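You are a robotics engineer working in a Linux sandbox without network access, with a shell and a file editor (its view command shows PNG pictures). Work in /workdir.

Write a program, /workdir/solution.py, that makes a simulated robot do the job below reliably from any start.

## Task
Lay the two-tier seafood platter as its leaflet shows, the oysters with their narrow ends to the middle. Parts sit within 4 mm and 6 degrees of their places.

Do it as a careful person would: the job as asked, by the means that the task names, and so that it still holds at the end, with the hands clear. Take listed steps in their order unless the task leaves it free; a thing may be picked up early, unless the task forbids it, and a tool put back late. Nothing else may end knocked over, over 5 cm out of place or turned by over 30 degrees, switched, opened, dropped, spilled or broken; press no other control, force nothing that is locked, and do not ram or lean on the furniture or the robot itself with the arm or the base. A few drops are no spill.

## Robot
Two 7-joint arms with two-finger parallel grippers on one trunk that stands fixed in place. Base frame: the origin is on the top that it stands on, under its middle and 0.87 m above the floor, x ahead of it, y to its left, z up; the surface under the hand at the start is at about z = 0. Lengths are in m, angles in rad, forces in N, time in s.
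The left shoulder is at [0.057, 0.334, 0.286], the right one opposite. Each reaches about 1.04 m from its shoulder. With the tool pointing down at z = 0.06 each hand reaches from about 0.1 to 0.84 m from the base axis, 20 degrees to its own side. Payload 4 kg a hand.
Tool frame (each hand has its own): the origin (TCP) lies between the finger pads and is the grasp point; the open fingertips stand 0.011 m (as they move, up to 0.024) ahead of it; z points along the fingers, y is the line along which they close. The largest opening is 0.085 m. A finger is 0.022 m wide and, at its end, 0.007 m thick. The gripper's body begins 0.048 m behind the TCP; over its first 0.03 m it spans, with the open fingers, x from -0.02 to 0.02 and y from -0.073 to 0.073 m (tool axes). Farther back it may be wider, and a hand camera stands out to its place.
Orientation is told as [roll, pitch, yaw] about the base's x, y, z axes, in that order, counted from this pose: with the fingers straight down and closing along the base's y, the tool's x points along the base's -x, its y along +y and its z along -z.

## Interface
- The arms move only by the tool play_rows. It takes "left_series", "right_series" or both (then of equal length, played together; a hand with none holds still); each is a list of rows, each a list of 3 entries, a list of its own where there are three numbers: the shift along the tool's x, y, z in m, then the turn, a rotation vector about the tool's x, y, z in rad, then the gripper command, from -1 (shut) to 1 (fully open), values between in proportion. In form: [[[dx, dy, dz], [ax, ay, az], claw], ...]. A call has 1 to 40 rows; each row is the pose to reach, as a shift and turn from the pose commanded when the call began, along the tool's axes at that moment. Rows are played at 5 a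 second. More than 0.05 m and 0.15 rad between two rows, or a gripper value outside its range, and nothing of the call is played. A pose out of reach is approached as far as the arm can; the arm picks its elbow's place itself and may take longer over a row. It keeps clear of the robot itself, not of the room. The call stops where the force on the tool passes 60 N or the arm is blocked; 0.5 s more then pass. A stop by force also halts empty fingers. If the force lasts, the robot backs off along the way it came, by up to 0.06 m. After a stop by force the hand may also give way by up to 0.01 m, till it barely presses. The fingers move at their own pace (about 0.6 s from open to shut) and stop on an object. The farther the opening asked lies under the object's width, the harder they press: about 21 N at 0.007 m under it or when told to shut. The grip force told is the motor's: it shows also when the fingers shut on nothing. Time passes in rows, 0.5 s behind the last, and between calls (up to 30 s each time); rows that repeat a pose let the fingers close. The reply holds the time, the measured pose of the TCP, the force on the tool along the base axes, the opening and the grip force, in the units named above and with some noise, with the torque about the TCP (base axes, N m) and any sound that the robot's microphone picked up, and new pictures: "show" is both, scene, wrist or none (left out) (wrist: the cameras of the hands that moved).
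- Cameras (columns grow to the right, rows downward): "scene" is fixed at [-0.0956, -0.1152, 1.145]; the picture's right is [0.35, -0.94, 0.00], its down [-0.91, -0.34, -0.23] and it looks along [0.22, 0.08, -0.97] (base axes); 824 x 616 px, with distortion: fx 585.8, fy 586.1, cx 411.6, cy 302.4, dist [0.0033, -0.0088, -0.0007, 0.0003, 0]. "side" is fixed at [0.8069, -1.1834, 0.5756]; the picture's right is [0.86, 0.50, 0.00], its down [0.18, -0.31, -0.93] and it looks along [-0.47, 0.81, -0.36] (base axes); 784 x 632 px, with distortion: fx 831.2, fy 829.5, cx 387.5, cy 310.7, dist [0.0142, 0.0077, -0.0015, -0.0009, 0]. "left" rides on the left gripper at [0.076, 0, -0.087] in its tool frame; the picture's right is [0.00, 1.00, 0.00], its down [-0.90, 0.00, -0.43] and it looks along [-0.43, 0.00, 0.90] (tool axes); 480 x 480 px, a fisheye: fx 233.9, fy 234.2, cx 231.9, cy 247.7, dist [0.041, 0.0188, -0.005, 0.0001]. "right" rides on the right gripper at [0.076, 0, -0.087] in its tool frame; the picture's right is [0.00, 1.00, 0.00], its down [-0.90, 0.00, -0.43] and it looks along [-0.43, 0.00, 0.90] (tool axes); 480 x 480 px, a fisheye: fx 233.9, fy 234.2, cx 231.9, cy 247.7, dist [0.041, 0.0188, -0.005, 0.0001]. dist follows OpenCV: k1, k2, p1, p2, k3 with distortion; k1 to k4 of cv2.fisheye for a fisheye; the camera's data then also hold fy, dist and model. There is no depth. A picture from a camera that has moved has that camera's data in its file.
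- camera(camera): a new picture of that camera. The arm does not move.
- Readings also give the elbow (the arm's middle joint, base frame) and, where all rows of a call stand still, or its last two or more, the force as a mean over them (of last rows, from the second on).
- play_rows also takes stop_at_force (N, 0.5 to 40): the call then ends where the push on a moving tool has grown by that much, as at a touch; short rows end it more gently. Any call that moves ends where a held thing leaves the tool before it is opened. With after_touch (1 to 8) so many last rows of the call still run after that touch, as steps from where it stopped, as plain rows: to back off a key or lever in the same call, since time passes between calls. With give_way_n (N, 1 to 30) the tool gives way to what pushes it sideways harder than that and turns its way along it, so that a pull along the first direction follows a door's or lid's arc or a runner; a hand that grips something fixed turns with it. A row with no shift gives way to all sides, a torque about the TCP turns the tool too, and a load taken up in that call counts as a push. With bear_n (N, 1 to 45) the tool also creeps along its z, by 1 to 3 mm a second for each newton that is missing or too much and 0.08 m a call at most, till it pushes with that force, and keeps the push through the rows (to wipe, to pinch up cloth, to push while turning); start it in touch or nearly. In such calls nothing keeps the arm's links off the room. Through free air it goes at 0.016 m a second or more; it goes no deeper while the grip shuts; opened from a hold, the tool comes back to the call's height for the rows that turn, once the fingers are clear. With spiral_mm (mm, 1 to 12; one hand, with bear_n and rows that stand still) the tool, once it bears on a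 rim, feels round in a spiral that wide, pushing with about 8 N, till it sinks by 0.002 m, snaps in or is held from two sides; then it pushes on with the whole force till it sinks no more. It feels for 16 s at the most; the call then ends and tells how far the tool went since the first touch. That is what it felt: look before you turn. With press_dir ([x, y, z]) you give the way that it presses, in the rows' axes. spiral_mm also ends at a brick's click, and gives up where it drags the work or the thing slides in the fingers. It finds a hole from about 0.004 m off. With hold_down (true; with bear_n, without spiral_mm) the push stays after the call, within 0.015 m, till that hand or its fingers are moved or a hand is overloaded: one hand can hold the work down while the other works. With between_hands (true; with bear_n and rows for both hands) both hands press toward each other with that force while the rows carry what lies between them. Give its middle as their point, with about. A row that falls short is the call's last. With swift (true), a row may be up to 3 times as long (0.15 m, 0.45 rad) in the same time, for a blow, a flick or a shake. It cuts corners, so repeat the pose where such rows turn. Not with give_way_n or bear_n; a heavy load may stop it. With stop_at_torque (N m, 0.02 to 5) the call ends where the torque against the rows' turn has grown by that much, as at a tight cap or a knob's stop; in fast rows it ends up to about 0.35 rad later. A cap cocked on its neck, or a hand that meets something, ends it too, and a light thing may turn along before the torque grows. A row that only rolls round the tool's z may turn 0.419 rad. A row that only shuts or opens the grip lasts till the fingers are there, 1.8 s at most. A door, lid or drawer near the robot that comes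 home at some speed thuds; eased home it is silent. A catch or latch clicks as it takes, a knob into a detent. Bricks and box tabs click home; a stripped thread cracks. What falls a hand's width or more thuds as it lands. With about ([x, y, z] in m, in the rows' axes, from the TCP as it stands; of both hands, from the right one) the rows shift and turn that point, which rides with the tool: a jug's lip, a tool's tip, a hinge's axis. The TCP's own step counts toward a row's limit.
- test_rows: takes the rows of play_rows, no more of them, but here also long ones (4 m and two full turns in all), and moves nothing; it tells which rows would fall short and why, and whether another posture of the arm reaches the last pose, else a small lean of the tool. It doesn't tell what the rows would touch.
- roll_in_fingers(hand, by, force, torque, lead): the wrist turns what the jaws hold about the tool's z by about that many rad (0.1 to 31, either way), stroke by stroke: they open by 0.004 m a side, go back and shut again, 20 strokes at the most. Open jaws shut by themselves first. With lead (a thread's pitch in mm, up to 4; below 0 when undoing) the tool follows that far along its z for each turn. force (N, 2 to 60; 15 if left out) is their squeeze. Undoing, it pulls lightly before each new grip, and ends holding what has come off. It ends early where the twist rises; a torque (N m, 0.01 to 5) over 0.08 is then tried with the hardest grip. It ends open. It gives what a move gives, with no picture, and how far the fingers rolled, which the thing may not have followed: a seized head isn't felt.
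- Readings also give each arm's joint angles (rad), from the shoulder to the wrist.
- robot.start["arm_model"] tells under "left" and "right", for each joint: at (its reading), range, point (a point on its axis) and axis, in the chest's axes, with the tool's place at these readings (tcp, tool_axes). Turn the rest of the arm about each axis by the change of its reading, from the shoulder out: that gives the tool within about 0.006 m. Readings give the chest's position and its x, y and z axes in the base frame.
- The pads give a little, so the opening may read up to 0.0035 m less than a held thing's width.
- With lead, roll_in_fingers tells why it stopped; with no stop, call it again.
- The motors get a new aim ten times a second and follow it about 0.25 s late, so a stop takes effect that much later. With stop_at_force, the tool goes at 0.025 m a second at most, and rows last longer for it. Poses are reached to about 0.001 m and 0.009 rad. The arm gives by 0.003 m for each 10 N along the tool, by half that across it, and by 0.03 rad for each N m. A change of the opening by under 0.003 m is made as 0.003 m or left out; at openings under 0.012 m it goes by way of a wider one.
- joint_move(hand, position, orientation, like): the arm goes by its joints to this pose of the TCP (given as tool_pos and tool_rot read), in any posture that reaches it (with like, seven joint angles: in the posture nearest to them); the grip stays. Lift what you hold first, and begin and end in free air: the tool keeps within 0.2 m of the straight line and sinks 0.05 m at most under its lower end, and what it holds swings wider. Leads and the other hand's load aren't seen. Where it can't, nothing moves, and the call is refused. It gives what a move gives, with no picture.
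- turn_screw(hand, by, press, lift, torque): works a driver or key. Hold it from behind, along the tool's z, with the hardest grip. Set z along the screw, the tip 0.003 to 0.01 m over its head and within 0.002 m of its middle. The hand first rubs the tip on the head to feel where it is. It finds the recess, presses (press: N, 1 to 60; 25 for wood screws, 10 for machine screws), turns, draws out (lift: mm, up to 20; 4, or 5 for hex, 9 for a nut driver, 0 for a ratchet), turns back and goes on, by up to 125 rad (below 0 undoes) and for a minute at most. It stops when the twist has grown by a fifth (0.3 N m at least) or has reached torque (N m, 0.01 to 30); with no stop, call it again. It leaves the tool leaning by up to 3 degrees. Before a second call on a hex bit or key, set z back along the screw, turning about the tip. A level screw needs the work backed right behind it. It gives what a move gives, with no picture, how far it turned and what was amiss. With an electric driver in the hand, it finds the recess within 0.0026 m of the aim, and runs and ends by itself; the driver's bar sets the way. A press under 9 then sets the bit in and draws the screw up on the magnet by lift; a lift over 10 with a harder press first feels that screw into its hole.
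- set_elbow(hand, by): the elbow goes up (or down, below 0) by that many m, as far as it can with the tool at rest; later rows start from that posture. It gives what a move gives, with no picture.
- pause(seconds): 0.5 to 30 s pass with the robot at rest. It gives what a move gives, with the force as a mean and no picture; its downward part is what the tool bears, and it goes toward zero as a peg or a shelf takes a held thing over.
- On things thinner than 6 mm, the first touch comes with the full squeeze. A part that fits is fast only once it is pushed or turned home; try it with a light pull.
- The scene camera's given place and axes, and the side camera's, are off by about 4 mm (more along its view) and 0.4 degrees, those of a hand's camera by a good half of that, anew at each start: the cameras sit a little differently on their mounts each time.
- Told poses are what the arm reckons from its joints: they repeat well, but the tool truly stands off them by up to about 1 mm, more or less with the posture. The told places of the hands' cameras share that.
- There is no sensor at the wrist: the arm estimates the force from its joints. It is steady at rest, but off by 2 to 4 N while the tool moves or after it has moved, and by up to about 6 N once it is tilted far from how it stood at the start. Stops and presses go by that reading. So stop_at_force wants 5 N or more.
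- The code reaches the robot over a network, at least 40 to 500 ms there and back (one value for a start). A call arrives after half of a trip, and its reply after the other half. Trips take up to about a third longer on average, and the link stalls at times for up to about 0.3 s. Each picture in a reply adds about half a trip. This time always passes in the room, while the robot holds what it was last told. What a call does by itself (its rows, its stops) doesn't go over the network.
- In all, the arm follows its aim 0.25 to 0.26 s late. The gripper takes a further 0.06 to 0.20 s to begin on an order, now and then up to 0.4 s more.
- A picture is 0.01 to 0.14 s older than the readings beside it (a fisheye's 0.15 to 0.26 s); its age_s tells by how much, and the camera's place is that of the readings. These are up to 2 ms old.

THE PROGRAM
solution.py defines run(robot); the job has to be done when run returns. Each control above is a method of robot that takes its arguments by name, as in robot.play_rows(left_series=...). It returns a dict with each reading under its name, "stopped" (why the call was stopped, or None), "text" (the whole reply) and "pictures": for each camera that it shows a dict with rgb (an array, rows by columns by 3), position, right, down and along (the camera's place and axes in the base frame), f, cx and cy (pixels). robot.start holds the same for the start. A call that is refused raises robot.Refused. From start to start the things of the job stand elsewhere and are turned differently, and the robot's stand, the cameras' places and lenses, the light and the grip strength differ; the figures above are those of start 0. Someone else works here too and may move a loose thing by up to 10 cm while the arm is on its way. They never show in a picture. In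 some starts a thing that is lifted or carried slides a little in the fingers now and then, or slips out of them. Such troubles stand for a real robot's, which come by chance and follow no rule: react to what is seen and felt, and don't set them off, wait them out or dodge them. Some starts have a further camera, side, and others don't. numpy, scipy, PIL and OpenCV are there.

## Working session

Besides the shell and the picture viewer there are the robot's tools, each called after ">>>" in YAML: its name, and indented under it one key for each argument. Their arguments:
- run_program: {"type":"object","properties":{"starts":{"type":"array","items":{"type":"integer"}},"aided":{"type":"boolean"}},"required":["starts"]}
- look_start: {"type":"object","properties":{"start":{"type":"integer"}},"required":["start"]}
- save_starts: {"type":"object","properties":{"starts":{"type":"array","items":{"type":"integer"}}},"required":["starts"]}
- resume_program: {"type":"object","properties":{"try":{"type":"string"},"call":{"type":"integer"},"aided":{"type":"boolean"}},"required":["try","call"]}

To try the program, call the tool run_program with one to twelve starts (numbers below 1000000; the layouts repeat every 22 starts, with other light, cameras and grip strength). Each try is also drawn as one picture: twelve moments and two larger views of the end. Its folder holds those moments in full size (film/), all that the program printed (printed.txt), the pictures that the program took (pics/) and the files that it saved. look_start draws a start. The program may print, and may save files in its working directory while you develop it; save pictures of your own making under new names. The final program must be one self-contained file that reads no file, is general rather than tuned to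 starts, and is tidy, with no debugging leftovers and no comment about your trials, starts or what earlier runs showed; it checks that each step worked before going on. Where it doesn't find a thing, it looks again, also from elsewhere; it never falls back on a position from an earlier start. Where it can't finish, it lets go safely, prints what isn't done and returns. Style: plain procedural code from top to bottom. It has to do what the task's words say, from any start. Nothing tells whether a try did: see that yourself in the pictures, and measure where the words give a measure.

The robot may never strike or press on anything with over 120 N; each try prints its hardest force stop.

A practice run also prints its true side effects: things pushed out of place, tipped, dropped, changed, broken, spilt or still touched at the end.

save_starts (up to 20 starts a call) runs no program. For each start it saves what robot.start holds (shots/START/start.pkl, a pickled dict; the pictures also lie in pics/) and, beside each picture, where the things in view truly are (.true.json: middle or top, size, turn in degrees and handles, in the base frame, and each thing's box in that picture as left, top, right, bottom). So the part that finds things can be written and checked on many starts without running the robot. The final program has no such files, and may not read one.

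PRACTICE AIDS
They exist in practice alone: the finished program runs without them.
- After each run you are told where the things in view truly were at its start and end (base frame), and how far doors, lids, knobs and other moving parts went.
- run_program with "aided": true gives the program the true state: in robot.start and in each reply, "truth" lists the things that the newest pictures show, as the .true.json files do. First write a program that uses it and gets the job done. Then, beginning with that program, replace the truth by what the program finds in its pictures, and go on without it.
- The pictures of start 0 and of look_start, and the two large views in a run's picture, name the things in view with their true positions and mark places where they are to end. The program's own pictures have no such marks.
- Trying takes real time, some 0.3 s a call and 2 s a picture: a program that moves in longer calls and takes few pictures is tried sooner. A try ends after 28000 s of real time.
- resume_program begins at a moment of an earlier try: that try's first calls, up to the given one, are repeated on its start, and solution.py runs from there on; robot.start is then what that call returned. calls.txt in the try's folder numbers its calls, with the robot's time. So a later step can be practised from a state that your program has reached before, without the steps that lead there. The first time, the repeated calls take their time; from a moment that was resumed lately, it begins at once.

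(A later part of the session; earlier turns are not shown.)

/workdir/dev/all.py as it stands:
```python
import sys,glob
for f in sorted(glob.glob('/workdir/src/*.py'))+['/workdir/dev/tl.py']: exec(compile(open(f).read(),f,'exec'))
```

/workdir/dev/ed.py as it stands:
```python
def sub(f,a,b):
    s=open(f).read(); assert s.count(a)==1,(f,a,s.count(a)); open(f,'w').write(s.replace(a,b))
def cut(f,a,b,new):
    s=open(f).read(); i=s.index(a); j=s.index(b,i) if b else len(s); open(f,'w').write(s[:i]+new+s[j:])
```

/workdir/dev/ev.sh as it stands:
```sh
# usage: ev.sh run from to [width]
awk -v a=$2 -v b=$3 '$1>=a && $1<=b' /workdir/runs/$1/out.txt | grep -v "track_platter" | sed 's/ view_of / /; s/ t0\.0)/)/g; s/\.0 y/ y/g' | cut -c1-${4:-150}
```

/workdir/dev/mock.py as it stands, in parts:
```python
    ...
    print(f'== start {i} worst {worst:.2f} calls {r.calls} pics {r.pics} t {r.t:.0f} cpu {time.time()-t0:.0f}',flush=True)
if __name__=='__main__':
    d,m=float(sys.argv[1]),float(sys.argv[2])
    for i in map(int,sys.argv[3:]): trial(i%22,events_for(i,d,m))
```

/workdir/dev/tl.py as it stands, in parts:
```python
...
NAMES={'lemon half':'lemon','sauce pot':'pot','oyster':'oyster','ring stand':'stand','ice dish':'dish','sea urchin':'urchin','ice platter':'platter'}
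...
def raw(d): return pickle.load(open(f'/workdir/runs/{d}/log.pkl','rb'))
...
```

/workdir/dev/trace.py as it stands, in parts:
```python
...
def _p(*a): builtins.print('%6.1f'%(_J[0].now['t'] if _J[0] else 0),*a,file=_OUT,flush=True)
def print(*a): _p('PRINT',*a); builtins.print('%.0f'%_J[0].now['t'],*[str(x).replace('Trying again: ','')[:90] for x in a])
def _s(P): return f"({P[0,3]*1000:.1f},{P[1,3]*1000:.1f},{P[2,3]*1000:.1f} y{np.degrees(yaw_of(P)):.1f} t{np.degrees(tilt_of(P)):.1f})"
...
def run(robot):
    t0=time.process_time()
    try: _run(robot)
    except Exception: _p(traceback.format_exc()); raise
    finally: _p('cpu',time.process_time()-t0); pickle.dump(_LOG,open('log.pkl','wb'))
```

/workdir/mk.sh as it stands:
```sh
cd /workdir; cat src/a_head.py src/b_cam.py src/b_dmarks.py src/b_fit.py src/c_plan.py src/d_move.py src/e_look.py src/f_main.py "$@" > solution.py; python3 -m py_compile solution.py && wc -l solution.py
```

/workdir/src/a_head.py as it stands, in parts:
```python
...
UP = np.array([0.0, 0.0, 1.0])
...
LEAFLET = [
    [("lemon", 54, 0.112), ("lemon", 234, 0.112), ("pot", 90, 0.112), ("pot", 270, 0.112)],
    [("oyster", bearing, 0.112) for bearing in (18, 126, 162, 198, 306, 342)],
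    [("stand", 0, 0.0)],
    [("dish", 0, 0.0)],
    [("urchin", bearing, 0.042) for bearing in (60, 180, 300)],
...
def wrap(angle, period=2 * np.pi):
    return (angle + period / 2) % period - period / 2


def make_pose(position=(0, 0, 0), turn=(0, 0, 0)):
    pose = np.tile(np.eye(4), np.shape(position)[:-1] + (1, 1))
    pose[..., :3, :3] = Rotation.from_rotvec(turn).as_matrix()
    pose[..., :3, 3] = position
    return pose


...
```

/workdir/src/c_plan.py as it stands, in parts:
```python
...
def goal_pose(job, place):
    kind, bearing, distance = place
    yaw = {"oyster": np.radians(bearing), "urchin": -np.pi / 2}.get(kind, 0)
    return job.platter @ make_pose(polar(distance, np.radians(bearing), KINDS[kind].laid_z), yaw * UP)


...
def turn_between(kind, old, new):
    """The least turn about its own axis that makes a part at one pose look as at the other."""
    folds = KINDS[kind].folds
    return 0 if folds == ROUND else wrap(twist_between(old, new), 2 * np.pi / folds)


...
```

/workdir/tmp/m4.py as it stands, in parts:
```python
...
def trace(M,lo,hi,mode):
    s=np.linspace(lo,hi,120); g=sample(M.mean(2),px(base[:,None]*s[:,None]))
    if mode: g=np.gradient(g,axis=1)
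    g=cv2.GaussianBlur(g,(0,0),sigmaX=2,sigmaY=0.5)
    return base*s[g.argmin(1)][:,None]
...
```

>>> run_program:
  starts: [2,4,11,3]
  aided: true

```text
start 2: the program crashed; ended at 144 s after 52 calls; force stops 0; side effects: none; picture: runs/011_start2/film.png
truly, at the start (base frame, m): ice platter middle [0.383, -0.049, 0.017], turned -90.0 degrees; ring stand middle [0.273, -0.347, 0.05], turned -87.0 degrees; ice dish middle [0.457, -0.31, 0.017], turned -94.0 degrees; sauce pot middle [0.161, -0.327, 0.016], turned 5.0 degrees; oyster middle [0.244, 0.395, 0.014], turned -18.0 degrees; oyster middle [0.222, 0.326, 0.014], turned -13.0 degrees; oyster middle [0.201, 0.258, 0.014], turned -23.0 degrees; lemon half middle [0.165, -0.544, 0.014], turned 84.0 degrees; sauce pot middle [0.227, -0.462, 0.016], turned 5.0 degrees; oyster middle [0.343, 0.364, 0.014], turned -18.0 degrees; oyster middle [0.322, 0.295, 0.014], turned -13.0 degrees; oyster middle [0.3, 0.226, 0.014], turned -23.0 degrees; lemon half middle [0.384, -0.45, 0.014], turned 24.0 degrees; sea urchin middle [0.431, 0.336, 0.018], turned -108.0 degrees; sea urchin middle [0.41, 0.267, 0.018], turned -108.0 degrees; sea urchin middle [0.388, 0.199, 0.018], turned -108.0 degrees
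truly, at the end (base frame, m): ice platter middle [0.383, -0.049, 0.017], turned -90.0 degrees; ring stand middle [0.273, -0.347, 0.05], turned -87.0 degrees; ice dish middle [0.457, -0.31, 0.017], turned -94.0 degrees; sauce pot middle [0.161, -0.327, 0.016], turned 5.0 degrees; oyster middle [0.244, 0.395, 0.014], turned -18.0 degrees; oyster middle [0.222, 0.326, 0.014], turned -13.0 degrees; oyster middle [0.201, 0.258, 0.014], turned -23.0 degrees; lemon half middle [0.165, -0.544, 0.014], turned 84.0 degrees; sauce pot middle [0.383, -0.16, 0.032], turned 5.0 degrees; oyster middle [0.343, 0.364, 0.014], turned -18.0 degrees; oyster middle [0.322, 0.295, 0.014], turned -13.0 degrees; oyster middle [0.3, 0.226, 0.014], turned -23.0 degrees; lemon half middle [0.384, -0.45, 0.014], turned 24.0 degrees; sea urchin middle [0.431, 0.336, 0.018], turned -108.0 degrees; sea urchin middle [0.41, 0.267, 0.018], turned -108.0 degrees; sea urchin middle [0.388, 0.199, 0.018], turned -108.0 degrees
Traceback (most recent call last):
  File "solution.py", line 1434, in run
    try: _run(robot)
         ~~~~^^^^^^^
  File "solution.py", line 1373, in run
    lay_platter(job)
    ~~~~~~~~~~~^^^^^
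  File "solution.py", line 1355, in lay_platter
    lay_one(job, steps[0])
    ~~~~~~~^^^^^^^^^^^^^^^
  File "solution.py", line 1315, in lay_one
    move_part(job, part, plan, goal_pose(job, place))
    ~~~~~~~~~^^^^^^^^^^^^^^^^^^^^^^^^^^^^^^^^^^^^^^^^
  File "solution.py", line 1396, in g
    r=f(*a,**k); t=show(r,*a)
  File "solution.py", line 1262, in move_part
    carry(job, part, plan, goal)
    ~~~~~^^^^^^^^^^^^^^^^^^^^^^^
  File "solution.py", line 1245, in carry
    set_down(job, part, plan, goal)
    ~~~~~~~~^^^^^^^^^^^^^^^^^^^^^^^
  File "solution.py", line 1396, in g
    r=f(*a,**k); t=show(r,*a)
  File "solution.py", line 1218, in set_down
    short = lower(job, plan, place)
  File "solution.py", line 1396, in g
    r=f(*a,**k); t=show(r,*a)
                   ~~~~^^^^^^
  File "solution.py", line 1428, in <lambda>
    _wrap('lower',lambda r,job,h,*a:f"{r*1000:.1f} {job.now[h+'_wrist_force']}")
                                                            ~^~~~~~~~~~~~~~~
TypeError: unsupported operand type(s) for +: 'types.SimpleNamespace' and 'str'

start 4: the program crashed; ended at 139 s after 46 calls; force stops 0; side effects: none; picture: runs/011_start4/film.png
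truly, at the start (base frame, m): ice platter middle [0.391, 0.052, 0.017], turned -88.0 degrees; ring stand middle [0.153, -0.198, 0.05], turned -100.0 degrees; ice dish middle [0.434, -0.254, 0.017], turned 79.0 degrees; sauce pot middle [0.155, -0.314, 0.016], turned -128.0 degrees; oyster middle [0.314, 0.429, 0.014], turned -2.0 degrees; oyster middle [0.312, 0.357, 0.014], turned 3.0 degrees; oyster middle [0.31, 0.285, 0.014], turned -7.0 degrees; lemon half middle [0.235, -0.302, 0.014], turned 82.0 degrees; sauce pot middle [0.339, -0.407, 0.016], turned 55.0 degrees; oyster middle [0.418, 0.426, 0.014], turned -2.0 degrees; oyster middle [0.416, 0.354, 0.014], turned 3.0 degrees; oyster middle [0.414, 0.282, 0.014], turned -7.0 degrees; lemon half middle [0.236, -0.374, 0.014], turned -96.0 degrees; sea urchin middle [0.511, 0.424, 0.018], turned -92.0 degrees; sea urchin middle [0.508, 0.352, 0.018], turned -92.0 degrees; sea urchin middle [0.506, 0.28, 0.018], turned -92.0 degrees
truly, at the end (base frame, m): ice platter middle [0.391, 0.052, 0.017], turned -88.0 degrees; ring stand middle [0.153, -0.198, 0.05], turned -100.0 degrees; ice dish middle [0.434, -0.254, 0.017], turned 79.0 degrees; sauce pot middle [0.393, -0.06, 0.032], turned -174.0 degrees; oyster middle [0.314, 0.429, 0.014], turned -2.0 degrees; oyster middle [0.312, 0.357, 0.014], turned 3.0 degrees; oyster middle [0.31, 0.285, 0.014], turned -7.0 degrees; lemon half middle [0.235, -0.302, 0.014], turned 82.0 degrees; sauce pot middle [0.339, -0.407, 0.016], turned 55.0 degrees; oyster middle [0.418, 0.426, 0.014], turned -2.0 degrees; oyster middle [0.416, 0.354, 0.014], turned 3.0 degrees; oyster middle [0.414, 0.282, 0.014], turned -7.0 degrees; lemon half middle [0.236, -0.374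, 0.014], turned -96.0 degrees; sea urchin middle [0.511, 0.424, 0.018], turned -92.0 degrees; sea urchin middle [0.508, 0.352, 0.018], turned -92.0 degrees; sea urchin middle [0.506, 0.28, 0.018], turned -92.0 degrees
Traceback (most recent call last):
  File "solution.py", line 1434, in run
    try: _run(robot)
         ~~~~^^^^^^^
  File "solution.py", line 1373, in run
    lay_platter(job)
    ~~~~~~~~~~~^^^^^
  File "solution.py", line 1355, in lay_platter
    lay_one(job, steps[0])
    ~~~~~~~^^^^^^^^^^^^^^^
  File "solution.py", line 1315, in lay_one
    move_part(job, part, plan, goal_pose(job, place))
    ~~~~~~~~~^^^^^^^^^^^^^^^^^^^^^^^^^^^^^^^^^^^^^^^^
  File "solution.py", line 1396, in g
    r=f(*a,**k); t=show(r,*a)
  File "solution.py", line 1262, in move_part
    carry(job, part, plan, goal)
    ~~~~~^^^^^^^^^^^^^^^^^^^^^^^
  File "solution.py", line 1245, in carry
    set_down(job, part, plan, goal)
    ~~~~~~~~^^^^^^^^^^^^^^^^^^^^^^^
  File "solution.py", line 1396, in g
    r=f(*a,**k); t=show(r,*a)
  File "solution.py", line 1218, in set_down
    short = lower(job, plan, place)
  File "solution.py", line 1396, in g
    r=f(*a,**k); t=show(r,*a)
                   ~~~~^^^^^^
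  File "solution.py", line 1428, in <lambda>
    _wrap('lower',lambda r,job,h,*a:f"{r*1000:.1f} {job.now[h+'_wrist_force']}")
                                                            ~^~~~~~~~~~~~~~~
TypeError: unsupported operand type(s) for +: 'types.SimpleNamespace' and 'str'

start 11: the program crashed; ended at 153 s after 46 calls; force stops 0; side effects: none; picture: runs/011_start11/film.png
truly, at the start (base frame, m): ice platter middle [0.354, 0.017, 0.017], turned -90.0 degrees; ring stand middle [0.378, -0.211, 0.05], turned -90.0 degrees; ice dish middle [0.59, -0.286, 0.017], turned 19.0 degrees; sauce pot middle [0.251, -0.247, 0.016], turned -171.0 degrees; oyster middle [0.261, 0.416, 0.014], turned 2.0 degrees; oyster middle [0.263, 0.344, 0.014], turned 7.0 degrees; oyster middle [0.265, 0.272, 0.014], turned -3.0 degrees; lemon half middle [0.157, -0.393, 0.014], turned -71.0 degrees; sauce pot middle [0.281, -0.447, 0.016], turned -136.0 degrees; oyster middle [0.365, 0.419, 0.014], turned 2.0 degrees; oyster middle [0.367, 0.347, 0.014], turned 7.0 degrees; oyster middle [0.369, 0.275, 0.014], turned -3.0 degrees; lemon half middle [0.465, -0.455, 0.014], turned -178.0 degrees; sea urchin middle [0.457, 0.422, 0.018], turned -88.0 degrees; sea urchin middle [0.459, 0.35, 0.018], turned -88.0 degrees; sea urchin middle [0.462, 0.278, 0.018], turned -88.0 degrees
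truly, at the end (base frame, m): ice platter middle [0.354, 0.017, 0.017], turned -90.0 degrees; ring stand middle [0.378, -0.211, 0.05], turned -90.0 degrees; ice dish middle [0.59, -0.286, 0.017], turned 19.0 degrees; sauce pot middle [0.251, -0.247, 0.016], turned -171.0 degrees; oyster middle [0.261, 0.416, 0.014], turned 2.0 degrees; oyster middle [0.263, 0.344, 0.014], turned 7.0 degrees; oyster middle [0.265, 0.272, 0.014], turned -3.0 degrees; lemon half middle [0.419, 0.107, 0.03], turned 65.0 degrees; sauce pot middle [0.281, -0.447, 0.016], turned -136.0 degrees; oyster middle [0.365, 0.419, 0.014], turned 2.0 degrees; oyster middle [0.367, 0.347, 0.014], turned 7.0 degrees; oyster middle [0.369, 0.275, 0.014], turned -3.0 degrees; lemon half middle [0.465, -0.455, 0.014], turned -178.0 degrees; sea urchin middle [0.457, 0.422, 0.018], turned -88.0 degrees; sea urchin middle [0.459, 0.35, 0.018], turned -88.0 degrees; sea urchin middle [0.462, 0.278, 0.018], turned -88.0 degrees
Traceback (most recent call last):
  File "solution.py", line 1434, in run
    try: _run(robot)
         ~~~~^^^^^^^
  File "solution.py", line 1373, in run
    lay_platter(job)
    ~~~~~~~~~~~^^^^^
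  File "solution.py", line 1355, in lay_platter
    lay_one(job, steps[0])
    ~~~~~~~^^^^^^^^^^^^^^^
  File "solution.py", line 1315, in lay_one
    move_part(job, part, plan, goal_pose(job, place))
    ~~~~~~~~~^^^^^^^^^^^^^^^^^^^^^^^^^^^^^^^^^^^^^^^^
  File "solution.py", line 1396, in g
    r=f(*a,**k); t=show(r,*a)
  File "solution.py", line 1262, in move_part
    carry(job, part, plan, goal)
    ~~~~~^^^^^^^^^^^^^^^^^^^^^^^
  File "solution.py", line 1245, in carry
    set_down(job, part, plan, goal)
    ~~~~~~~~^^^^^^^^^^^^^^^^^^^^^^^
  File "solution.py", line 1396, in g
    r=f(*a,**k); t=show(r,*a)
  File "solution.py", line 1218, in set_down
    short = lower(job, plan, place)
  File "solution.py", line 1396, in g
    r=f(*a,**k); t=show(r,*a)
                   ~~~~^^^^^^
  File "solution.py", line 1428, in <lambda>
    _wrap('lower',lambda r,job,h,*a:f"{r*1000:.1f} {job.now[h+'_wrist_force']}")
                                                            ~^~~~~~~~~~~~~~~
TypeError: unsupported operand type(s) for +: 'types.SimpleNamespace' and 'str'

start 3: the program crashed; ended at 160 s after 47 calls; force stops 0; side effects: none; picture: runs/011_start3/film.png
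truly, at the start (base frame, m): ice platter middle [0.323, -0.158, 0.017], turned -89.0 degrees; ring stand middle [0.275, -0.4, 0.05], turned -90.0 degrees; ice dish middle [0.467, -0.441, 0.017], turned -96.0 degrees; sauce pot middle [0.178, -0.581, 0.016], turned 80.0 degrees; oyster middle [0.233, 0.224, 0.014], turned 2.0 degrees; oyster middle [0.235, 0.152, 0.014], turned 7.0 degrees; oyster middle [0.237, 0.08, 0.014], turned -3.0 degrees; lemon half middle [0.106, -0.442, 0.014], turned -19.0 degrees; sauce pot middle [0.283, -0.55, 0.016], turned 111.0 degrees; oyster middle [0.336, 0.227, 0.014], turned 2.0 degrees; oyster middle [0.339, 0.155, 0.014], turned 7.0 degrees; oyster middle [0.341, 0.083, 0.014], turned -3.0 degrees; lemon half middle [0.4, -0.584, 0.014], turned -123.0 degrees; sea urchin middle [0.429, 0.23, 0.018], turned -88.0 degrees; sea urchin middle [0.431, 0.158, 0.018], turned -88.0 degrees; sea urchin middle [0.433, 0.086, 0.018], turned -88.0 degrees
truly, at the end (base frame, m): ice platter middle [0.323, -0.158, 0.017], turned -89.0 degrees; ring stand middle [0.275, -0.4, 0.05], turned -90.0 degrees; ice dish middle [0.467, -0.441, 0.017], turned -96.0 degrees; sauce pot middle [0.178, -0.581, 0.016], turned 80.0 degrees; oyster middle [0.233, 0.224, 0.014], turned 2.0 degrees; oyster middle [0.235, 0.152, 0.014], turned 7.0 degrees; oyster middle [0.237, 0.08, 0.014], turned -3.0 degrees; lemon half middle [0.386, -0.066, 0.03], turned 87.0 degrees; sauce pot middle [0.283, -0.55, 0.016], turned 111.0 degrees; oyster middle [0.336, 0.227, 0.014], turned 2.0 degrees; oyster middle [0.339, 0.155, 0.014], turned 7.0 degrees; oyster middle [0.341, 0.083, 0.014], turned -3.0 degrees; lemon half middle [0.4, -0.584, 0.014], turned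 -123.0 degrees; sea urchin middle [0.429, 0.23, 0.018], turned -88.0 degrees; sea urchin middle [0.431, 0.158, 0.018], turned -88.0 degrees; sea urchin middle [0.433, 0.086, 0.018], turned -88.0 degrees
Traceback (most recent call last):
  File "solution.py", line 1434, in run
    try: _run(robot)
         ~~~~^^^^^^^
  File "solution.py", line 1373, in run
    lay_platter(job)
    ~~~~~~~~~~~^^^^^
  File "solution.py", line 1355, in lay_platter
    lay_one(job, steps[0])
    ~~~~~~~^^^^^^^^^^^^^^^
  File "solution.py", line 1315, in lay_one
    move_part(job, part, plan, goal_pose(job, place))
    ~~~~~~~~~^^^^^^^^^^^^^^^^^^^^^^^^^^^^^^^^^^^^^^^^
  File "solution.py", line 1396, in g
    r=f(*a,**k); t=show(r,*a)
  File "solution.py", line 1262, in move_part
    carry(job, part, plan, goal)
    ~~~~~^^^^^^^^^^^^^^^^^^^^^^^
  File "solution.py", line 1245, in carry
    set_down(job, part, plan, goal)
    ~~~~~~~~^^^^^^^^^^^^^^^^^^^^^^^
  File "solution.py", line 1396, in g
    r=f(*a,**k); t=show(r,*a)
  File "solution.py", line 1218, in set_down
    short = lower(job, plan, place)
  File "solution.py", line 1396, in g
    r=f(*a,**k); t=show(r,*a)
                   ~~~~^^^^^^
  File "solution.py", line 1428, in <lambda>
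    _wrap('lower',lambda r,job,h,*a:f"{r*1000:.1f} {job.now[h+'_wrist_force']}")
                                                            ~^~~~~~~~~~~~~~~
TypeError: unsupported operand type(s) for +: 'types.SimpleNamespace' and 'str'
```

```bash
cd /workdir && cat > tmp/e1.py <<'EOF'
exec(open('dev/ed.py').read())
f='dev/trace.py'
sub(f,"lambda r,job,h,*a:f\"{r*1000:.1f} {job.now[h+'_wrist_force']}\"","lambda r,job,p,*a:f\"{r*1000:.1f} {job.now[p.hand+'_wrist_force']}\"")
sub(f,"        r=f(*a,**k); t=show(r,*a)\n","        r=f(*a,**k)\n        try: t=show(r,*a)\n        except Exception as e: t='TRACEBUG '+repr(e)\n")
sub(f,"    except Exception: _p(traceback.format_exc()); raise","    except Exception as e: _p(traceback.format_exc()); builtins.print('CRASH',repr(e)); raise SystemExit(1)")
f='dev/mock.py'
sub(f,"if __name__=='__main__':\n","if __name__=='__main__':\n    import os\n    for x in os.environ.get('TRACE','').split(): os.chdir('/workdir/tmp'); exec(open(f'/workdir/dev/{x}.py').read())\n")
EOF
python3 tmp/e1.py && TRACE=trace OMP_NUM_THREADS=1 timeout 500 python3 dev/mock.py 0.03 0.005 2 2>&1 | tail -30; grep -c TRACEBUG tmp/out.txt; sh dev/ev.sh 011_start2 60 200 220
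```

```text
108 108 ** drop pot [ 0.386 -0.165  0.016]
114 the part has slipped out
231 231 ** move stand [ 0.283 -0.271  0.   ]
509 things round the stand have moved
759 The platter is laid.
Traceback (most recent call last):
  File "/workdir/dev/mock.py", line 114, in <module>
    for i in map(int,sys.argv[3:]): trial(i%22,events_for(i,d,m))
                                    ~~~~~^^^^^^^^^^^^^^^^^^^^^^^^
  File "/workdir/dev/mock.py", line 109, in trial
    print(f'== start {i} worst {worst:.2f} calls {r.calls} pics {r.pics} t {r.t:.0f} cpu {time.time()-t0:.0f}',flush=True)
    ~~~~~^^^^^^^^^^^^^^^^^^^^^^^^^^^^^^^^^^^^^^^^^^^^^^^^^^^^^^^^^^^^^^^^^^^^^^^^^^^^^^^^^^^^^^^^^^^^^^^^^^^^^^^^^^^^^^^^^
TypeError: print() got an unexpected keyword argument 'flush'
15
  72.5 #10 right sight_sockets
  75.8 #11 right sight_sockets
  75.8 calibrate right (383.6,-49.2,0 y-0.6) mount [ 76.449   1.08  -84.727]
  90.8 #12 scene survey
  90.8 notice lemon:0.78(382.1,-450.7,0 y0.0) lemon:0.77(162.4,-546.5,0 y0.0) pot:1.13(224.9,-464.1,0 y0.0) pot:1.14(157.6,-329.0,0 y0.0) oyster:0.87(338.2,365.7,4 y-17.3) oyster:0.91(238.7,397.0,4 y-17.2) oyster:0.88(21
  90.8 #13 right survey
  90.8 notice lemon:0.83(383.6,-449.4,0 y0.0) lemon:0.73(164.0,-543.7,0 y0.0) pot:1.03(160.2,-326.6,0 y0.0) pot:1.10(225.2,-461.8,0 y0.0) stand:0.96(273.3,-347.0,0 y3.0) dish:0.95(456.2,-309.9,0 y0.0)
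  90.8 #14 left survey
  90.8 look drift [-0.816  2.3  ]
  90.8 notice pot:0.55(623.3,-40.6,0 y0.0) oyster:0.80(243.0,394.1,4 y-18.1) oyster:0.78(342.7,362.2,4 y-17.6) oyster:0.74(320.6,293.4,4 y-12.3) oyster:0.82(298.9,225.0,4 y-22.4) oyster:0.76(221.5,325.1,4 y-12.3) oyster:
  90.8 approach pot (160.2,-326.6,0 y0.0) NONE
 108.4 approach pot (225.2,-461.8,0 y0.0) right pick [ 0.225 -0.465  0.035 -1.571  0.262  0.   ] place [ 0.382 -0.164  0.051 -1.582  0.262  0.   ] cost 0.6
 110.2 #15 right take_hold
 110.2 notice *pot:1.15(226.8,-462.3,0 y0.0) lemon:0.89(384.3,-450.3,0 y0.0) lemon:0.63(164.8,-544.4,0 y0.0) pot:1.15(226.8,-462.3,0 y0.0) pot:0.99(160.4,-326.8,0 y0.0) stand:1.03(273.1,-347.9,0 y3.1)
 117.9 #16 right take_hold
 117.9 notice *pot:1.05(227.2,-462.5,0 y0.0) lemon:0.55(385.5,-450.5,0 y0.0) pot:1.08(160.3,-327.1,0 y0.0) pot:1.05(227.2,-462.5,0 y0.0) stand:0.79(273.4,-347.4,0 y2.9)
 124.7 #17 right take_hold
 124.7 holding True 0.0472 11.0
 133.7 #18 right set_down
 133.7 look drift [ 0.839 -0.329]
 133.7 pose_in_hand shift [-0.   0.1 -0. ] turn [-0. -0.  0.] score [0.786]
 136.3 holding True 0.0472 10.6
 139.9 holding True 0.0472 10.7
 144.2 Traceback (most recent call last):
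 144.2 cpu 21.432758734
```

```bash
cd /workdir && grep TRACEBUG tmp/out.txt | sort -k2 -u | head -3; sed -i 's/^def print(\*a):/def print(*a,**k):/' dev/trace.py; sh mk.sh dev/trace.py
```

```text
 759.3 misplacement TRACEBUG AttributeError("'types.SimpleNamespace' object has no attribute 'parts'")
1438 solution.py
```

>>> run_program:
  starts: [2,4,11,3]
  aided: true

```text
start 2: the program ran to its end; ended at 1113 s after 433 calls; force stops 0; side effects: none; picture: runs/012_start2/film.png
truly, at the start (base frame, m): ice platter middle [0.383, -0.049, 0.017], turned -90.0 degrees; ring stand middle [0.273, -0.347, 0.05], turned -87.0 degrees; ice dish middle [0.457, -0.31, 0.017], turned -94.0 degrees; sauce pot middle [0.161, -0.327, 0.016], turned 5.0 degrees; oyster middle [0.244, 0.395, 0.014], turned -18.0 degrees; oyster middle [0.222, 0.326, 0.014], turned -13.0 degrees; oyster middle [0.201, 0.258, 0.014], turned -23.0 degrees; lemon half middle [0.165, -0.544, 0.014], turned 84.0 degrees; sauce pot middle [0.227, -0.462, 0.016], turned 5.0 degrees; oyster middle [0.343, 0.364, 0.014], turned -18.0 degrees; oyster middle [0.322, 0.295, 0.014], turned -13.0 degrees; oyster middle [0.3, 0.226, 0.014], turned -23.0 degrees; lemon half middle [0.384, -0.45, 0.014], turned 24.0 degrees; sea urchin middle [0.431, 0.336, 0.018], turned -108.0 degrees; sea urchin middle [0.41, 0.267, 0.018], turned -108.0 degrees; sea urchin middle [0.388, 0.199, 0.018], turned -108.0 degrees
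truly, at the end (base frame, m): ice platter middle [0.304, -0.005, 0.017], turned -91.0 degrees; ring stand middle [0.304, -0.005, 0.066], turned -91.0 degrees; ice dish middle [0.304, -0.005, 0.123], turned -94.0 degrees; sauce pot middle [0.305, 0.109, 0.032], turned -177.0 degrees; oyster middle [0.37, -0.099, 0.026], turned -55.0 degrees; oyster middle [0.197, -0.038, 0.026], turned -163.0 degrees; oyster middle [0.41, -0.04, 0.026], turned -19.0 degrees; lemon half middle [0.238, -0.094, 0.03], turned 128.0 degrees; sauce pot middle [0.303, -0.116, 0.032], turned 5.0 degrees; oyster middle [0.24, 0.088, 0.026], turned 127.0 degrees; oyster middle [0.196, 0.032, 0.026], turned 161.0 degrees; oyster middle [0.414, 0.029, 0.026], turned 17.0 degrees; lemon half middle [0.371, 0.084, 0.03], turned 24.0 degrees; sea urchin middle [0.324, -0.04, 0.138], turned -90.0 degrees; sea urchin middle [0.325, 0.031, 0.138], turned -90.0 degrees; sea urchin middle [0.263, -0.005, 0.138], turned -164.0 degrees
42 Looking for the platter again: the views of the sockets do not agree
1112 The platter is laid.

start 4: the program ran to its end; ended at 979 s after 410 calls; force stops 0; side effects: none; picture: runs/012_start4/film.png
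truly, at the start (base frame, m): ice platter middle [0.391, 0.052, 0.017], turned -88.0 degrees; ring stand middle [0.153, -0.198, 0.05], turned -100.0 degrees; ice dish middle [0.434, -0.254, 0.017], turned 79.0 degrees; sauce pot middle [0.155, -0.314, 0.016], turned -128.0 degrees; oyster middle [0.314, 0.429, 0.014], turned -2.0 degrees; oyster middle [0.312, 0.357, 0.014], turned 3.0 degrees; oyster middle [0.31, 0.285, 0.014], turned -7.0 degrees; lemon half middle [0.235, -0.302, 0.014], turned 82.0 degrees; sauce pot middle [0.339, -0.407, 0.016], turned 55.0 degrees; oyster middle [0.418, 0.426, 0.014], turned -2.0 degrees; oyster middle [0.416, 0.354, 0.014], turned 3.0 degrees; oyster middle [0.414, 0.282, 0.014], turned -7.0 degrees; lemon half middle [0.236, -0.374, 0.014], turned -96.0 degrees; sea urchin middle [0.511, 0.424, 0.018], turned -92.0 degrees; sea urchin middle [0.508, 0.352, 0.018], turned -92.0 degrees; sea urchin middle [0.506, 0.28, 0.018], turned -92.0 degrees
truly, at the end (base frame, m): ice platter middle [0.391, 0.052, 0.017], turned -88.0 degrees; ring stand middle [0.391, 0.052, 0.066], turned -88.0 degrees; ice dish middle [0.392, 0.052, 0.123], turned 80.0 degrees; sauce pot middle [0.395, -0.06, 0.032], turned -172.0 degrees; oyster middle [0.286, 0.015, 0.026], turned -160.0 degrees; oyster middle [0.501, 0.021, 0.026], turned -16.0 degrees; oyster middle [0.283, 0.083, 0.026], turned 163.0 degrees; lemon half middle [0.328, -0.04, 0.03], turned 84.0 degrees; sauce pot middle [0.389, 0.164, 0.032], turned 56.0 degrees; oyster middle [0.323, 0.142, 0.026], turned 128.0 degrees; oyster middle [0.498, 0.091, 0.026], turned 20.0 degrees; oyster middle [0.46, -0.037, 0.026], turned -52.0 degrees; lemon half middle [0.453, 0.143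, 0.03], turned -78.0 degrees; sea urchin middle [0.414, 0.016, 0.138], turned -88.0 degrees; sea urchin middle [0.412, 0.089, 0.138], turned -89.0 degrees; sea urchin middle [0.35, 0.051, 0.138], turned -89.0 degrees
554 stopped in row 7 (left hand): the held thing left the tool; the commanded pose is now the 
979 The platter is laid.

start 11: the program ran to its end; ended at 1263 s after 500 calls; force stops 0; side effects: none; picture: runs/012_start11/film.png
truly, at the start (base frame, m): ice platter middle [0.354, 0.017, 0.017], turned -90.0 degrees; ring stand middle [0.378, -0.211, 0.05], turned -90.0 degrees; ice dish middle [0.59, -0.286, 0.017], turned 19.0 degrees; sauce pot middle [0.251, -0.247, 0.016], turned -171.0 degrees; oyster middle [0.261, 0.416, 0.014], turned 2.0 degrees; oyster middle [0.263, 0.344, 0.014], turned 7.0 degrees; oyster middle [0.265, 0.272, 0.014], turned -3.0 degrees; lemon half middle [0.157, -0.393, 0.014], turned -71.0 degrees; sauce pot middle [0.281, -0.447, 0.016], turned -136.0 degrees; oyster middle [0.365, 0.419, 0.014], turned 2.0 degrees; oyster middle [0.367, 0.347, 0.014], turned 7.0 degrees; oyster middle [0.369, 0.275, 0.014], turned -3.0 degrees; lemon half middle [0.465, -0.455, 0.014], turned -178.0 degrees; sea urchin middle [0.457, 0.422, 0.018], turned -88.0 degrees; sea urchin middle [0.459, 0.35, 0.018], turned -88.0 degrees; sea urchin middle [0.462, 0.278, 0.018], turned -88.0 degrees
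truly, at the end (base frame, m): ice platter middle [0.354, 0.017, 0.017], turned -90.0 degrees; ring stand middle [0.354, 0.017, 0.066], turned -90.0 degrees; ice dish middle [0.354, 0.016, 0.123], turned 4.0 degrees; sauce pot middle [0.355, -0.094, 0.032], turned 130.0 degrees; oyster middle [0.246, -0.017, 0.026], turned -162.0 degrees; oyster middle [0.46, -0.019, 0.026], turned -18.0 degrees; oyster middle [0.247, 0.051, 0.026], turned 162.0 degrees; lemon half middle [0.419, 0.106, 0.03], turned 65.0 degrees; sauce pot middle [0.353, 0.128, 0.032], turned -46.0 degrees; oyster middle [0.423, -0.074, 0.026], turned -54.0 degrees; oyster middle [0.461, 0.053, 0.026], turned 17.0 degrees; oyster middle [0.287, 0.108, 0.026], turned 125.0 degrees; lemon half middle [0.289, -0.075, 0.03], turned -177.0 degrees; sea urchin middle [0.375, -0.02, 0.138], turned -89.0 degrees; sea urchin middle [0.374, 0.053, 0.138], turned -91.0 degrees; sea urchin middle [0.312, 0.017, 0.138], turned -91.0 degrees
560 the platter is no longer there
686 the platter is no longer there
1263 The platter is laid.

start 3: the program ran to its end; ended at 1408 s after 531 calls; force stops 0; side effects: none; picture: runs/012_start3/film.png
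truly, at the start (base frame, m): ice platter middle [0.323, -0.158, 0.017], turned -89.0 degrees; ring stand middle [0.275, -0.4, 0.05], turned -90.0 degrees; ice dish middle [0.467, -0.441, 0.017], turned -96.0 degrees; sauce pot middle [0.178, -0.581, 0.016], turned 80.0 degrees; oyster middle [0.233, 0.224, 0.014], turned 2.0 degrees; oyster middle [0.235, 0.152, 0.014], turned 7.0 degrees; oyster middle [0.237, 0.08, 0.014], turned -3.0 degrees; lemon half middle [0.106, -0.442, 0.014], turned -19.0 degrees; sauce pot middle [0.283, -0.55, 0.016], turned 111.0 degrees; oyster middle [0.336, 0.227, 0.014], turned 2.0 degrees; oyster middle [0.339, 0.155, 0.014], turned 7.0 degrees; oyster middle [0.341, 0.083, 0.014], turned -3.0 degrees; lemon half middle [0.4, -0.584, 0.014], turned -123.0 degrees; sea urchin middle [0.429, 0.23, 0.018], turned -88.0 degrees; sea urchin middle [0.431, 0.158, 0.018], turned -88.0 degrees; sea urchin middle [0.433, 0.086, 0.018], turned -88.0 degrees
truly, at the end (base frame, m): ice platter middle [0.323, -0.158, 0.017], turned -89.0 degrees; ring stand middle [0.323, -0.158, 0.066], turned -89.0 degrees; ice dish middle [0.322, -0.159, 0.123], turned -95.0 degrees; sauce pot middle [0.325, -0.27, 0.032], turned 81.0 degrees; oyster middle [0.429, -0.121, 0.026], turned 19.0 degrees; oyster middle [0.216, -0.126, 0.026], turned 163.0 degrees; oyster middle [0.255, -0.069, 0.026], turned 128.0 degrees; lemon half middle [0.386, -0.066, 0.03], turned 87.0 degrees; sauce pot middle [0.32, -0.047, 0.032], turned 112.0 degrees; oyster middle [0.43, -0.19, 0.026], turned -17.0 degrees; oyster middle [0.391, -0.249, 0.026], turned -53.0 degrees; oyster middle [0.215, -0.195, 0.026], turned -160.0 degrees; lemon half middle [0.259,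 -0.25, 0.03], turned -77.0 degrees; sea urchin middle [0.282, -0.159, 0.138], turned -16.0 degrees; sea urchin middle [0.342, -0.123, 0.138], turned -90.0 degrees; sea urchin middle [0.344, -0.194, 0.138], turned -161.0 degrees
457 things round the oyster have moved
1408 The platter is laid.
```

```bash
cd /workdir && ls runs/012_start2 && cat > dev/chk.py <<'EOF'
exec(open('/workdir/dev/all.py').read())
def judge(T):
    """T: list of (kind,x,y,z,yaw[,tilt])"""
    p=[t for t in T if t[0]=='platter'][0]; job=SimpleNamespace(platter=make_pose([p[1],p[2],0],wrap(np.radians(p[4]+90),np.pi)*UP)); out=[]
    Z=dict(lemon=.030,pot=.032,oyster=.026,stand=.066,dish=.123,urchin=.138); wd=wt=0
    for pl in sum(LEAFLET,[]):
        g=goal_pose(job,pl); t=min((t for t in T if t[0]==pl[0]),key=lambda t:np.hypot(t[1]-g[0,3],t[2]-g[1,3]))
        d=np.linalg.norm([t[1]-g[0,3],t[2]-g[1,3],t[3]-Z[pl[0]]])*1000; a=abs(np.degrees(turn_between(pl[0],make_pose(turn=np.radians(t[4])*UP),g)))
        if len(t)>5: a=max(a,t[5])
        out.append(f'{pl[0][0]}{d:.1f}'+(f'/{a:.0f}' if a>0.5 else '')); wd=max(wd,d); wt=max(wt,a)
    return f"{'OK ' if wd<=4 and wt<=6 else 'BAD'} worst {wd:.1f} mm {wt:.1f} deg | "+' '.join(out)
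if __name__=='__main__':
  for d in sys.argv[1:]:
    L=raw(d); seen={}
    for p in L[-2:]:
        for t in p['truth']: seen[(t['name'],tuple(np.round(t['centre'],2)))]=t
    print(d,judge([(NAMES[t['name']],*t['centre'],t['yaw'],t['tilt']) for t in seen.values()]))
EOF
python3 dev/chk.py 012_start2 012_start3 012_start4 012_start11; for r in 2 3 4 11; do echo == $r; grep -E "examine|PRINT|OUT OF|NONE|make_room|TRACEBUG|glide" runs/012_start$r/out.txt | cut -c1-140; done
```

```text
calls.txt
film
film.png
log.pkl
out.txt
pics
printed.txt
solution.py
012_start2 OK  worst 3.2 mm 2.0 deg | l0.6 l1.5 p2.2 p1.4 o3.2 o1.3/2 o2.2 o0.3 o2.9 o1.5 s0.0 d0.0 u0.6/1 u1.2/1 u1.8/1
012_start3 OK  worst 2.2 mm 1.0 deg | l1.3 l0.4 p1.4 p0.0 o0.5 o0.7/1 o0.8 o2.2/1 o1.7 o0.8 s0.0 d1.4 u2.2/1 u1.0/1 u0.6
012_start4 OK  worst 2.3 mm 1.0 deg | l2.0 l0.9 p1.9 p0.1 o1.9 o2.0 o0.4/1 o1.3 o0.7 o2.3 s0.0 d1.0 u1.3/1 u1.1/1 u0.8
012_start11 OK  worst 3.2 mm 1.0 deg | l1.8 l1.6 p1.4 p1.4 o1.5/1 o1.2/1 o0.8 o1.6 o3.2 o1.5 s0.0 d1.0 u1.1/1 u0.0/1 u0.6/1
== 2
  42.3 PRINT Looking for the platter again: the views of the sockets do not agree
 136.0 approach pot (159.5,-327.6,0.0 y0.0 t0.0) NONE
 432.9 in_reach OUT OF REACH
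 479.8 in_reach OUT OF REACH
 631.8 in_reach OUT OF REACH
 710.3 view_of #84 left examine
 715.5 view_of #85 left examine
 723.5 view_of #86 left examine
 723.5 examine True oyster (413.0,28.1,16.0 y17.8 t0.0) TRUE d[-1. -1.  0.] y17.0 t0 | ~3oyster:0.81(413.0,28.1,16.4 y17.6 t0.2) ~3oyster:0.
 856.1 view_of #103 left examine
 864.7 view_of #104 left examine
 873.4 view_of #105 left examine
 873.4 examine True lemon (370.5,83.3,16.0 y9.1 t0.0) TRUE d[-1. -1.  0.] y24.0 t0 | ~3lemon:0.76(369.8,83.0,18.2 y8.9 t1.5) ~3lemon:0.76(37
 884.0 view_of #106 right examine
 890.0 view_of #107 right examine
 894.8 view_of #108 right examine
 894.8 examine True lemon (237.5,-94.1,16.0 y47.0 t0.0) TRUE d[-1. -0.  0.] y128.0 t0 | ~3lemon:0.86(237.8,-94.0,17.4 y47.0 t0.9) ~3lemon:0.
1074.1 view_of #129 left examine
1080.5 view_of #130 left examine
1085.5 view_of #131 left examine
1085.5 examine True lemon (370.4,83.4,16.0 y3.0 t0.0) TRUE d[-1. -1.  0.] y24.0 t0 | ~3lemon:0.76(370.4,83.0,17.6 y3.1 t1.2) ~3lemon:0.76(37
1094.6 view_of #132 right examine
1099.4 view_of #133 right examine
1107.0 view_of #134 right examine
1107.0 examine True lemon (236.9,-94.0,16.0 y51.3 t0.0) TRUE d[-1.  0.  0.] y128.0 t0 | ~3lemon:0.72(239.1,-93.5,18.1 y44.1 t5.8) ~3lemon:0.
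1112.4 PRINT The platter is laid.
== 3
 260.4 view_of #33 right examine
 264.9 view_of #34 right examine
 271.0 view_of #35 right examine
 271.0 examine True dish (466.3,-439.4,0.0 y5.8 t0.0) TRUE d[-1.  2. -0.] y-96.0 t0 | ~3dish:0.88(466.2,-439.6,-0.8 y5.6 t2.3) ~3dish:0.89(4
 457.3 PRINT Trying again: things round the oyster have moved
 491.0 view_of #60 left examine
 496.3 view_of #61 left examine
 500.5 view_of #62 left examine
 500.5 examine True oyster (273.6,234.1,4.0 y1.2 t0.0) TRUE d[-0.  0. -0.] y1.0 t0 | ~3oyster:0.69(273.5,233.8,4.4 y1.3 t0.9) ~3oyster:0.69(
 609.7 in_reach OUT OF REACH
 670.0 in_reach OUT OF REACH
 888.6 view_of #105 right examine
 893.8 view_of #106 right examine
 901.3 view_of #107 right examine
 901.3 examine True oyster (428.3,-120.9,16.0 y19.4 t0.0) TRUE d[-1.  0.  0.] y19.0 t0 | ~3oyster:0.68(428.3,-121.2,16.5 y19.6 t1.0) ~3oyste
 922.8 view_of #108 left examine
 933.3 view_of #109 left examine
 942.6 view_of #110 left examine
 942.6 examine True lemon (386.4,-65.7,16.0 y106.1 t0.0) TRUE d[0. 0. 0.] y87.0 t0 | ~3lemon:0.78(386.0,-65.6,16.0 y106.0 t0.8) ~3lemon:0.78
1099.0 view_of #131 right examine
1103.6 view_of #132 right examine
1112.2 view_of #133 right examine
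1117.2 view_of #134 right examine
1117.2 examine True oyster (428.0,-121.5,16.0 y19.6 t0.0) TRUE d[-1. -1.  0.] y19.0 t0 | ~3oyster:0.64(428.5,-122.0,17.1 y19.8 t2.0) ~3oyste
1134.1 view_of #135 left examine
1143.6 view_of #136 left examine
1149.3 view_of #137 left examine
1149.3 examine False lemon (386.6,-65.7,16.0 y100.9 t0.0) TRUE d[1. 0. 0.] y87.0 t0 | ~3lemon:0.36(378.2,-71.9,22.5 y-20.7 t53.2) ~3lemon:0.
1156.4 view_of #138 left examine
1161.7 view_of #139 left examine
1176.2 view_of #140 left examine
1176.2 examine True oyster (255.7,-69.1,16.0 y127.1 t0.0) TRUE d[ 1. -0.  0.] y128.0 t0 | ~3oyster:0.56(256.0,-68.4,15.4 y126.9 t3.1) ~3oyst
1241.2 view_of #150 left examine
1247.4 view_of #151 left examine
1259.2 view_of #152 left examine
1259.2 examine True lemon (386.4,-66.3,16.0 y2.5 t0.0) TRUE d[ 0. -0.  0.] y87.0 t0 | ~3lemon:0.43(377.6,-70.3,26.8 y-0.5 t25.7) ~3lemon:0.4
1293.1 view_of #155 right examine
1301.0 view_of #156 right examine
1307.3 view_of #157 right examine
1307.3 examine True oyster (428.4,-120.5,16.0 y19.2 t0.0) TRUE d[-1.  0.  0.] y19.0 t0 | ~3oyster:0.67(428.8,-121.0,16.6 y19.3 t2.1) ~3oyste
1323.7 view_of #158 left examine
1335.9 view_of #159 left examine
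1345.2 view_of #160 left examine
1351.2 view_of #161 left examine
1357.1 view_of #162 left examine
1357.1 examine True oyster (256.0,-68.8,16.0 y127.2 t0.0) TRUE d[1. 0. 0.] y128.0 t0 | ~3oyster:0.59(255.2,-69.0,16.4 y127.4 t3.1) ~3oyster:
1365.0 view_of #163 left examine
1372.1 view_of #164 left examine
1383.0 view_of #165 left examine
1394.9 view_of #166 left examine
1394.9 examine True lemon (386.4,-65.5,16.0 y3.1 t0.0) TRUE d[0. 0. 0.] y87.0 t0 | ~3lemon:0.60(385.6,-65.4,16.5 y3.1 t1.8) ~3lemon:0.60(385
1407.5 PRINT The platter is laid.
== 4
 520.8 in_reach OUT OF REACH
 549.8 glide stopped in row 7 (left hand): the held thing left the tool; the commanded pose is now the measured one
 553.9 PRINT Trying again: stopped in row 7 (left hand): the held thing left the tool; the commanded pose is now the measured one
 580.2 view_of #76 left examine
 584.9 view_of #77 left examine
 590.0 view_of #78 left examine
 590.0 examine True oyster (448.2,397.8,4.0 y0.3 t0.0) TRUE d[-1. -0.  0.] y0.0 t0 | ~3oyster:0.75(447.8,397.7,5.0 y0.8 t1.2) ~3oyster:0.75(
 777.8 view_of #103 left examine
 782.6 view_of #104 left examine
 789.5 view_of #105 left examine
 789.5 examine True lemon (452.5,143.5,16.0 y14.0 t0.0) TRUE d[-1. -1.  0.] y-78.0 t0 | ~3lemon:0.85(452.6,143.3,16.5 y13.6 t0.5) ~3lemon:0.
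 940.8 view_of #126 left examine
 951.7 view_of #127 left examine
 959.6 view_of #128 left examine
 963.4 view_of #129 left examine
 963.4 examine True lemon (452.5,143.8,16.0 y17.5 t0.0) TRUE d[-0.  1.  0.] y-78.0 t0 | ~3lemon:0.81(452.1,143.3,16.1 y12.1 t1.3) ~3lemon:0.
 978.9 PRINT The platter is laid.
== 11
 559.8 PRINT Trying again: the platter is no longer there
 584.6 view_of #71 left examine
 589.9 view_of #72 left examine
 596.0 view_of #73 left examine
 596.0 examine True oyster (366.5,274.0,4.0 y-2.9 t0.0) TRUE d[-3. -1.  0.] y-4.0 t0 | ~3oyster:0.72(366.5,274.0,5.4 y-3.2 t0.5) ~3oyster:0.
 686.3 PRINT Trying again: the platter is no longer there
 711.8 view_of #86 left examine
 719.6 view_of #87 left examine
 731.5 view_of #88 left examine
 731.5 examine True oyster (360.5,418.0,4.0 y1.4 t0.0) TRUE d[-5.  0.  0.] y1.0 t0 | ~3oyster:0.66(360.5,418.1,3.8 y1.5 t0.1) ~3oyster:0.67(
 808.9 view_of #97 right examine
 813.8 view_of #98 right examine
 822.3 view_of #99 right examine
 822.3 examine True oyster (422.9,-73.7,16.0 y-54.1 t0.0) TRUE d[-0.  0.  0.] y-54.0 t0 | ~3oyster:0.81(423.0,-73.9,16.7 y-53.9 t0.9) ~3oyst
 892.4 view_of #108 right examine
 897.6 view_of #109 right examine
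 904.8 view_of #110 right examine
 904.8 examine True oyster (422.9,-73.6,16.0 y-54.0 t0.0) TRUE d[-0.  0.  0.] y-54.0 t0 | ~3oyster:0.73(423.1,-73.5,16.7 y-54.1 t0.8) ~3oyst
 975.1 view_of #119 right examine
 980.5 view_of #120 right examine
 988.4 view_of #121 right examine
 988.4 examine True oyster (422.6,-73.4,16.0 y-54.5 t0.0) TRUE d[-0.  1.  0.] y-54.0 t0 | ~3oyster:0.61(422.9,-73.2,16.6 y-54.4 t1.3) ~3oyst
1005.3 view_of #122 left examine
1015.2 view_of #123 left examine
1020.9 view_of #124 left examine
1020.9 examine True oyster (459.9,52.9,16.0 y18.4 t0.0) TRUE d[-1. -0.  0.] y17.0 t0 | ~3oyster:0.67(459.7,52.9,14.6 y18.3 t0.4) ~3oyster:0.
1028.9 view_of #125 left examine
1033.7 view_of #126 left examine
1039.7 view_of #127 left examine
1039.7 examine True lemon (419.2,106.0,16.0 y127.9 t0.0) TRUE d[ 0. -0.  0.] y65.0 t0 | ~3lemon:0.66(419.0,105.4,17.6 y128.0 t1.3) ~3lemon:0
1202.1 view_of #148 left examine
1207.6 view_of #149 left examine
1217.9 view_of #150 left examine
1224.2 view_of #151 left examine
1224.2 examine True oyster (460.2,53.3,16.0 y18.8 t0.0) TRUE d[-1.  0.  0.] y17.0 t0 | ~3oyster:0.64(460.2,53.3,15.8 y18.9 t0.0) ~3oyster:0.
1234.4 view_of #152 left examine
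1239.6 view_of #153 left examine
1251.3 view_of #154 left examine
1251.3 examine True lemon (419.0,106.8,16.0 y122.6 t0.0) TRUE d[-0.  1.  0.] y65.0 t0 | ~3lemon:0.42(406.2,100.4,37.1 y23.2 t46.2) ~3lemon:0
1262.8 PRINT The platter is laid.
```

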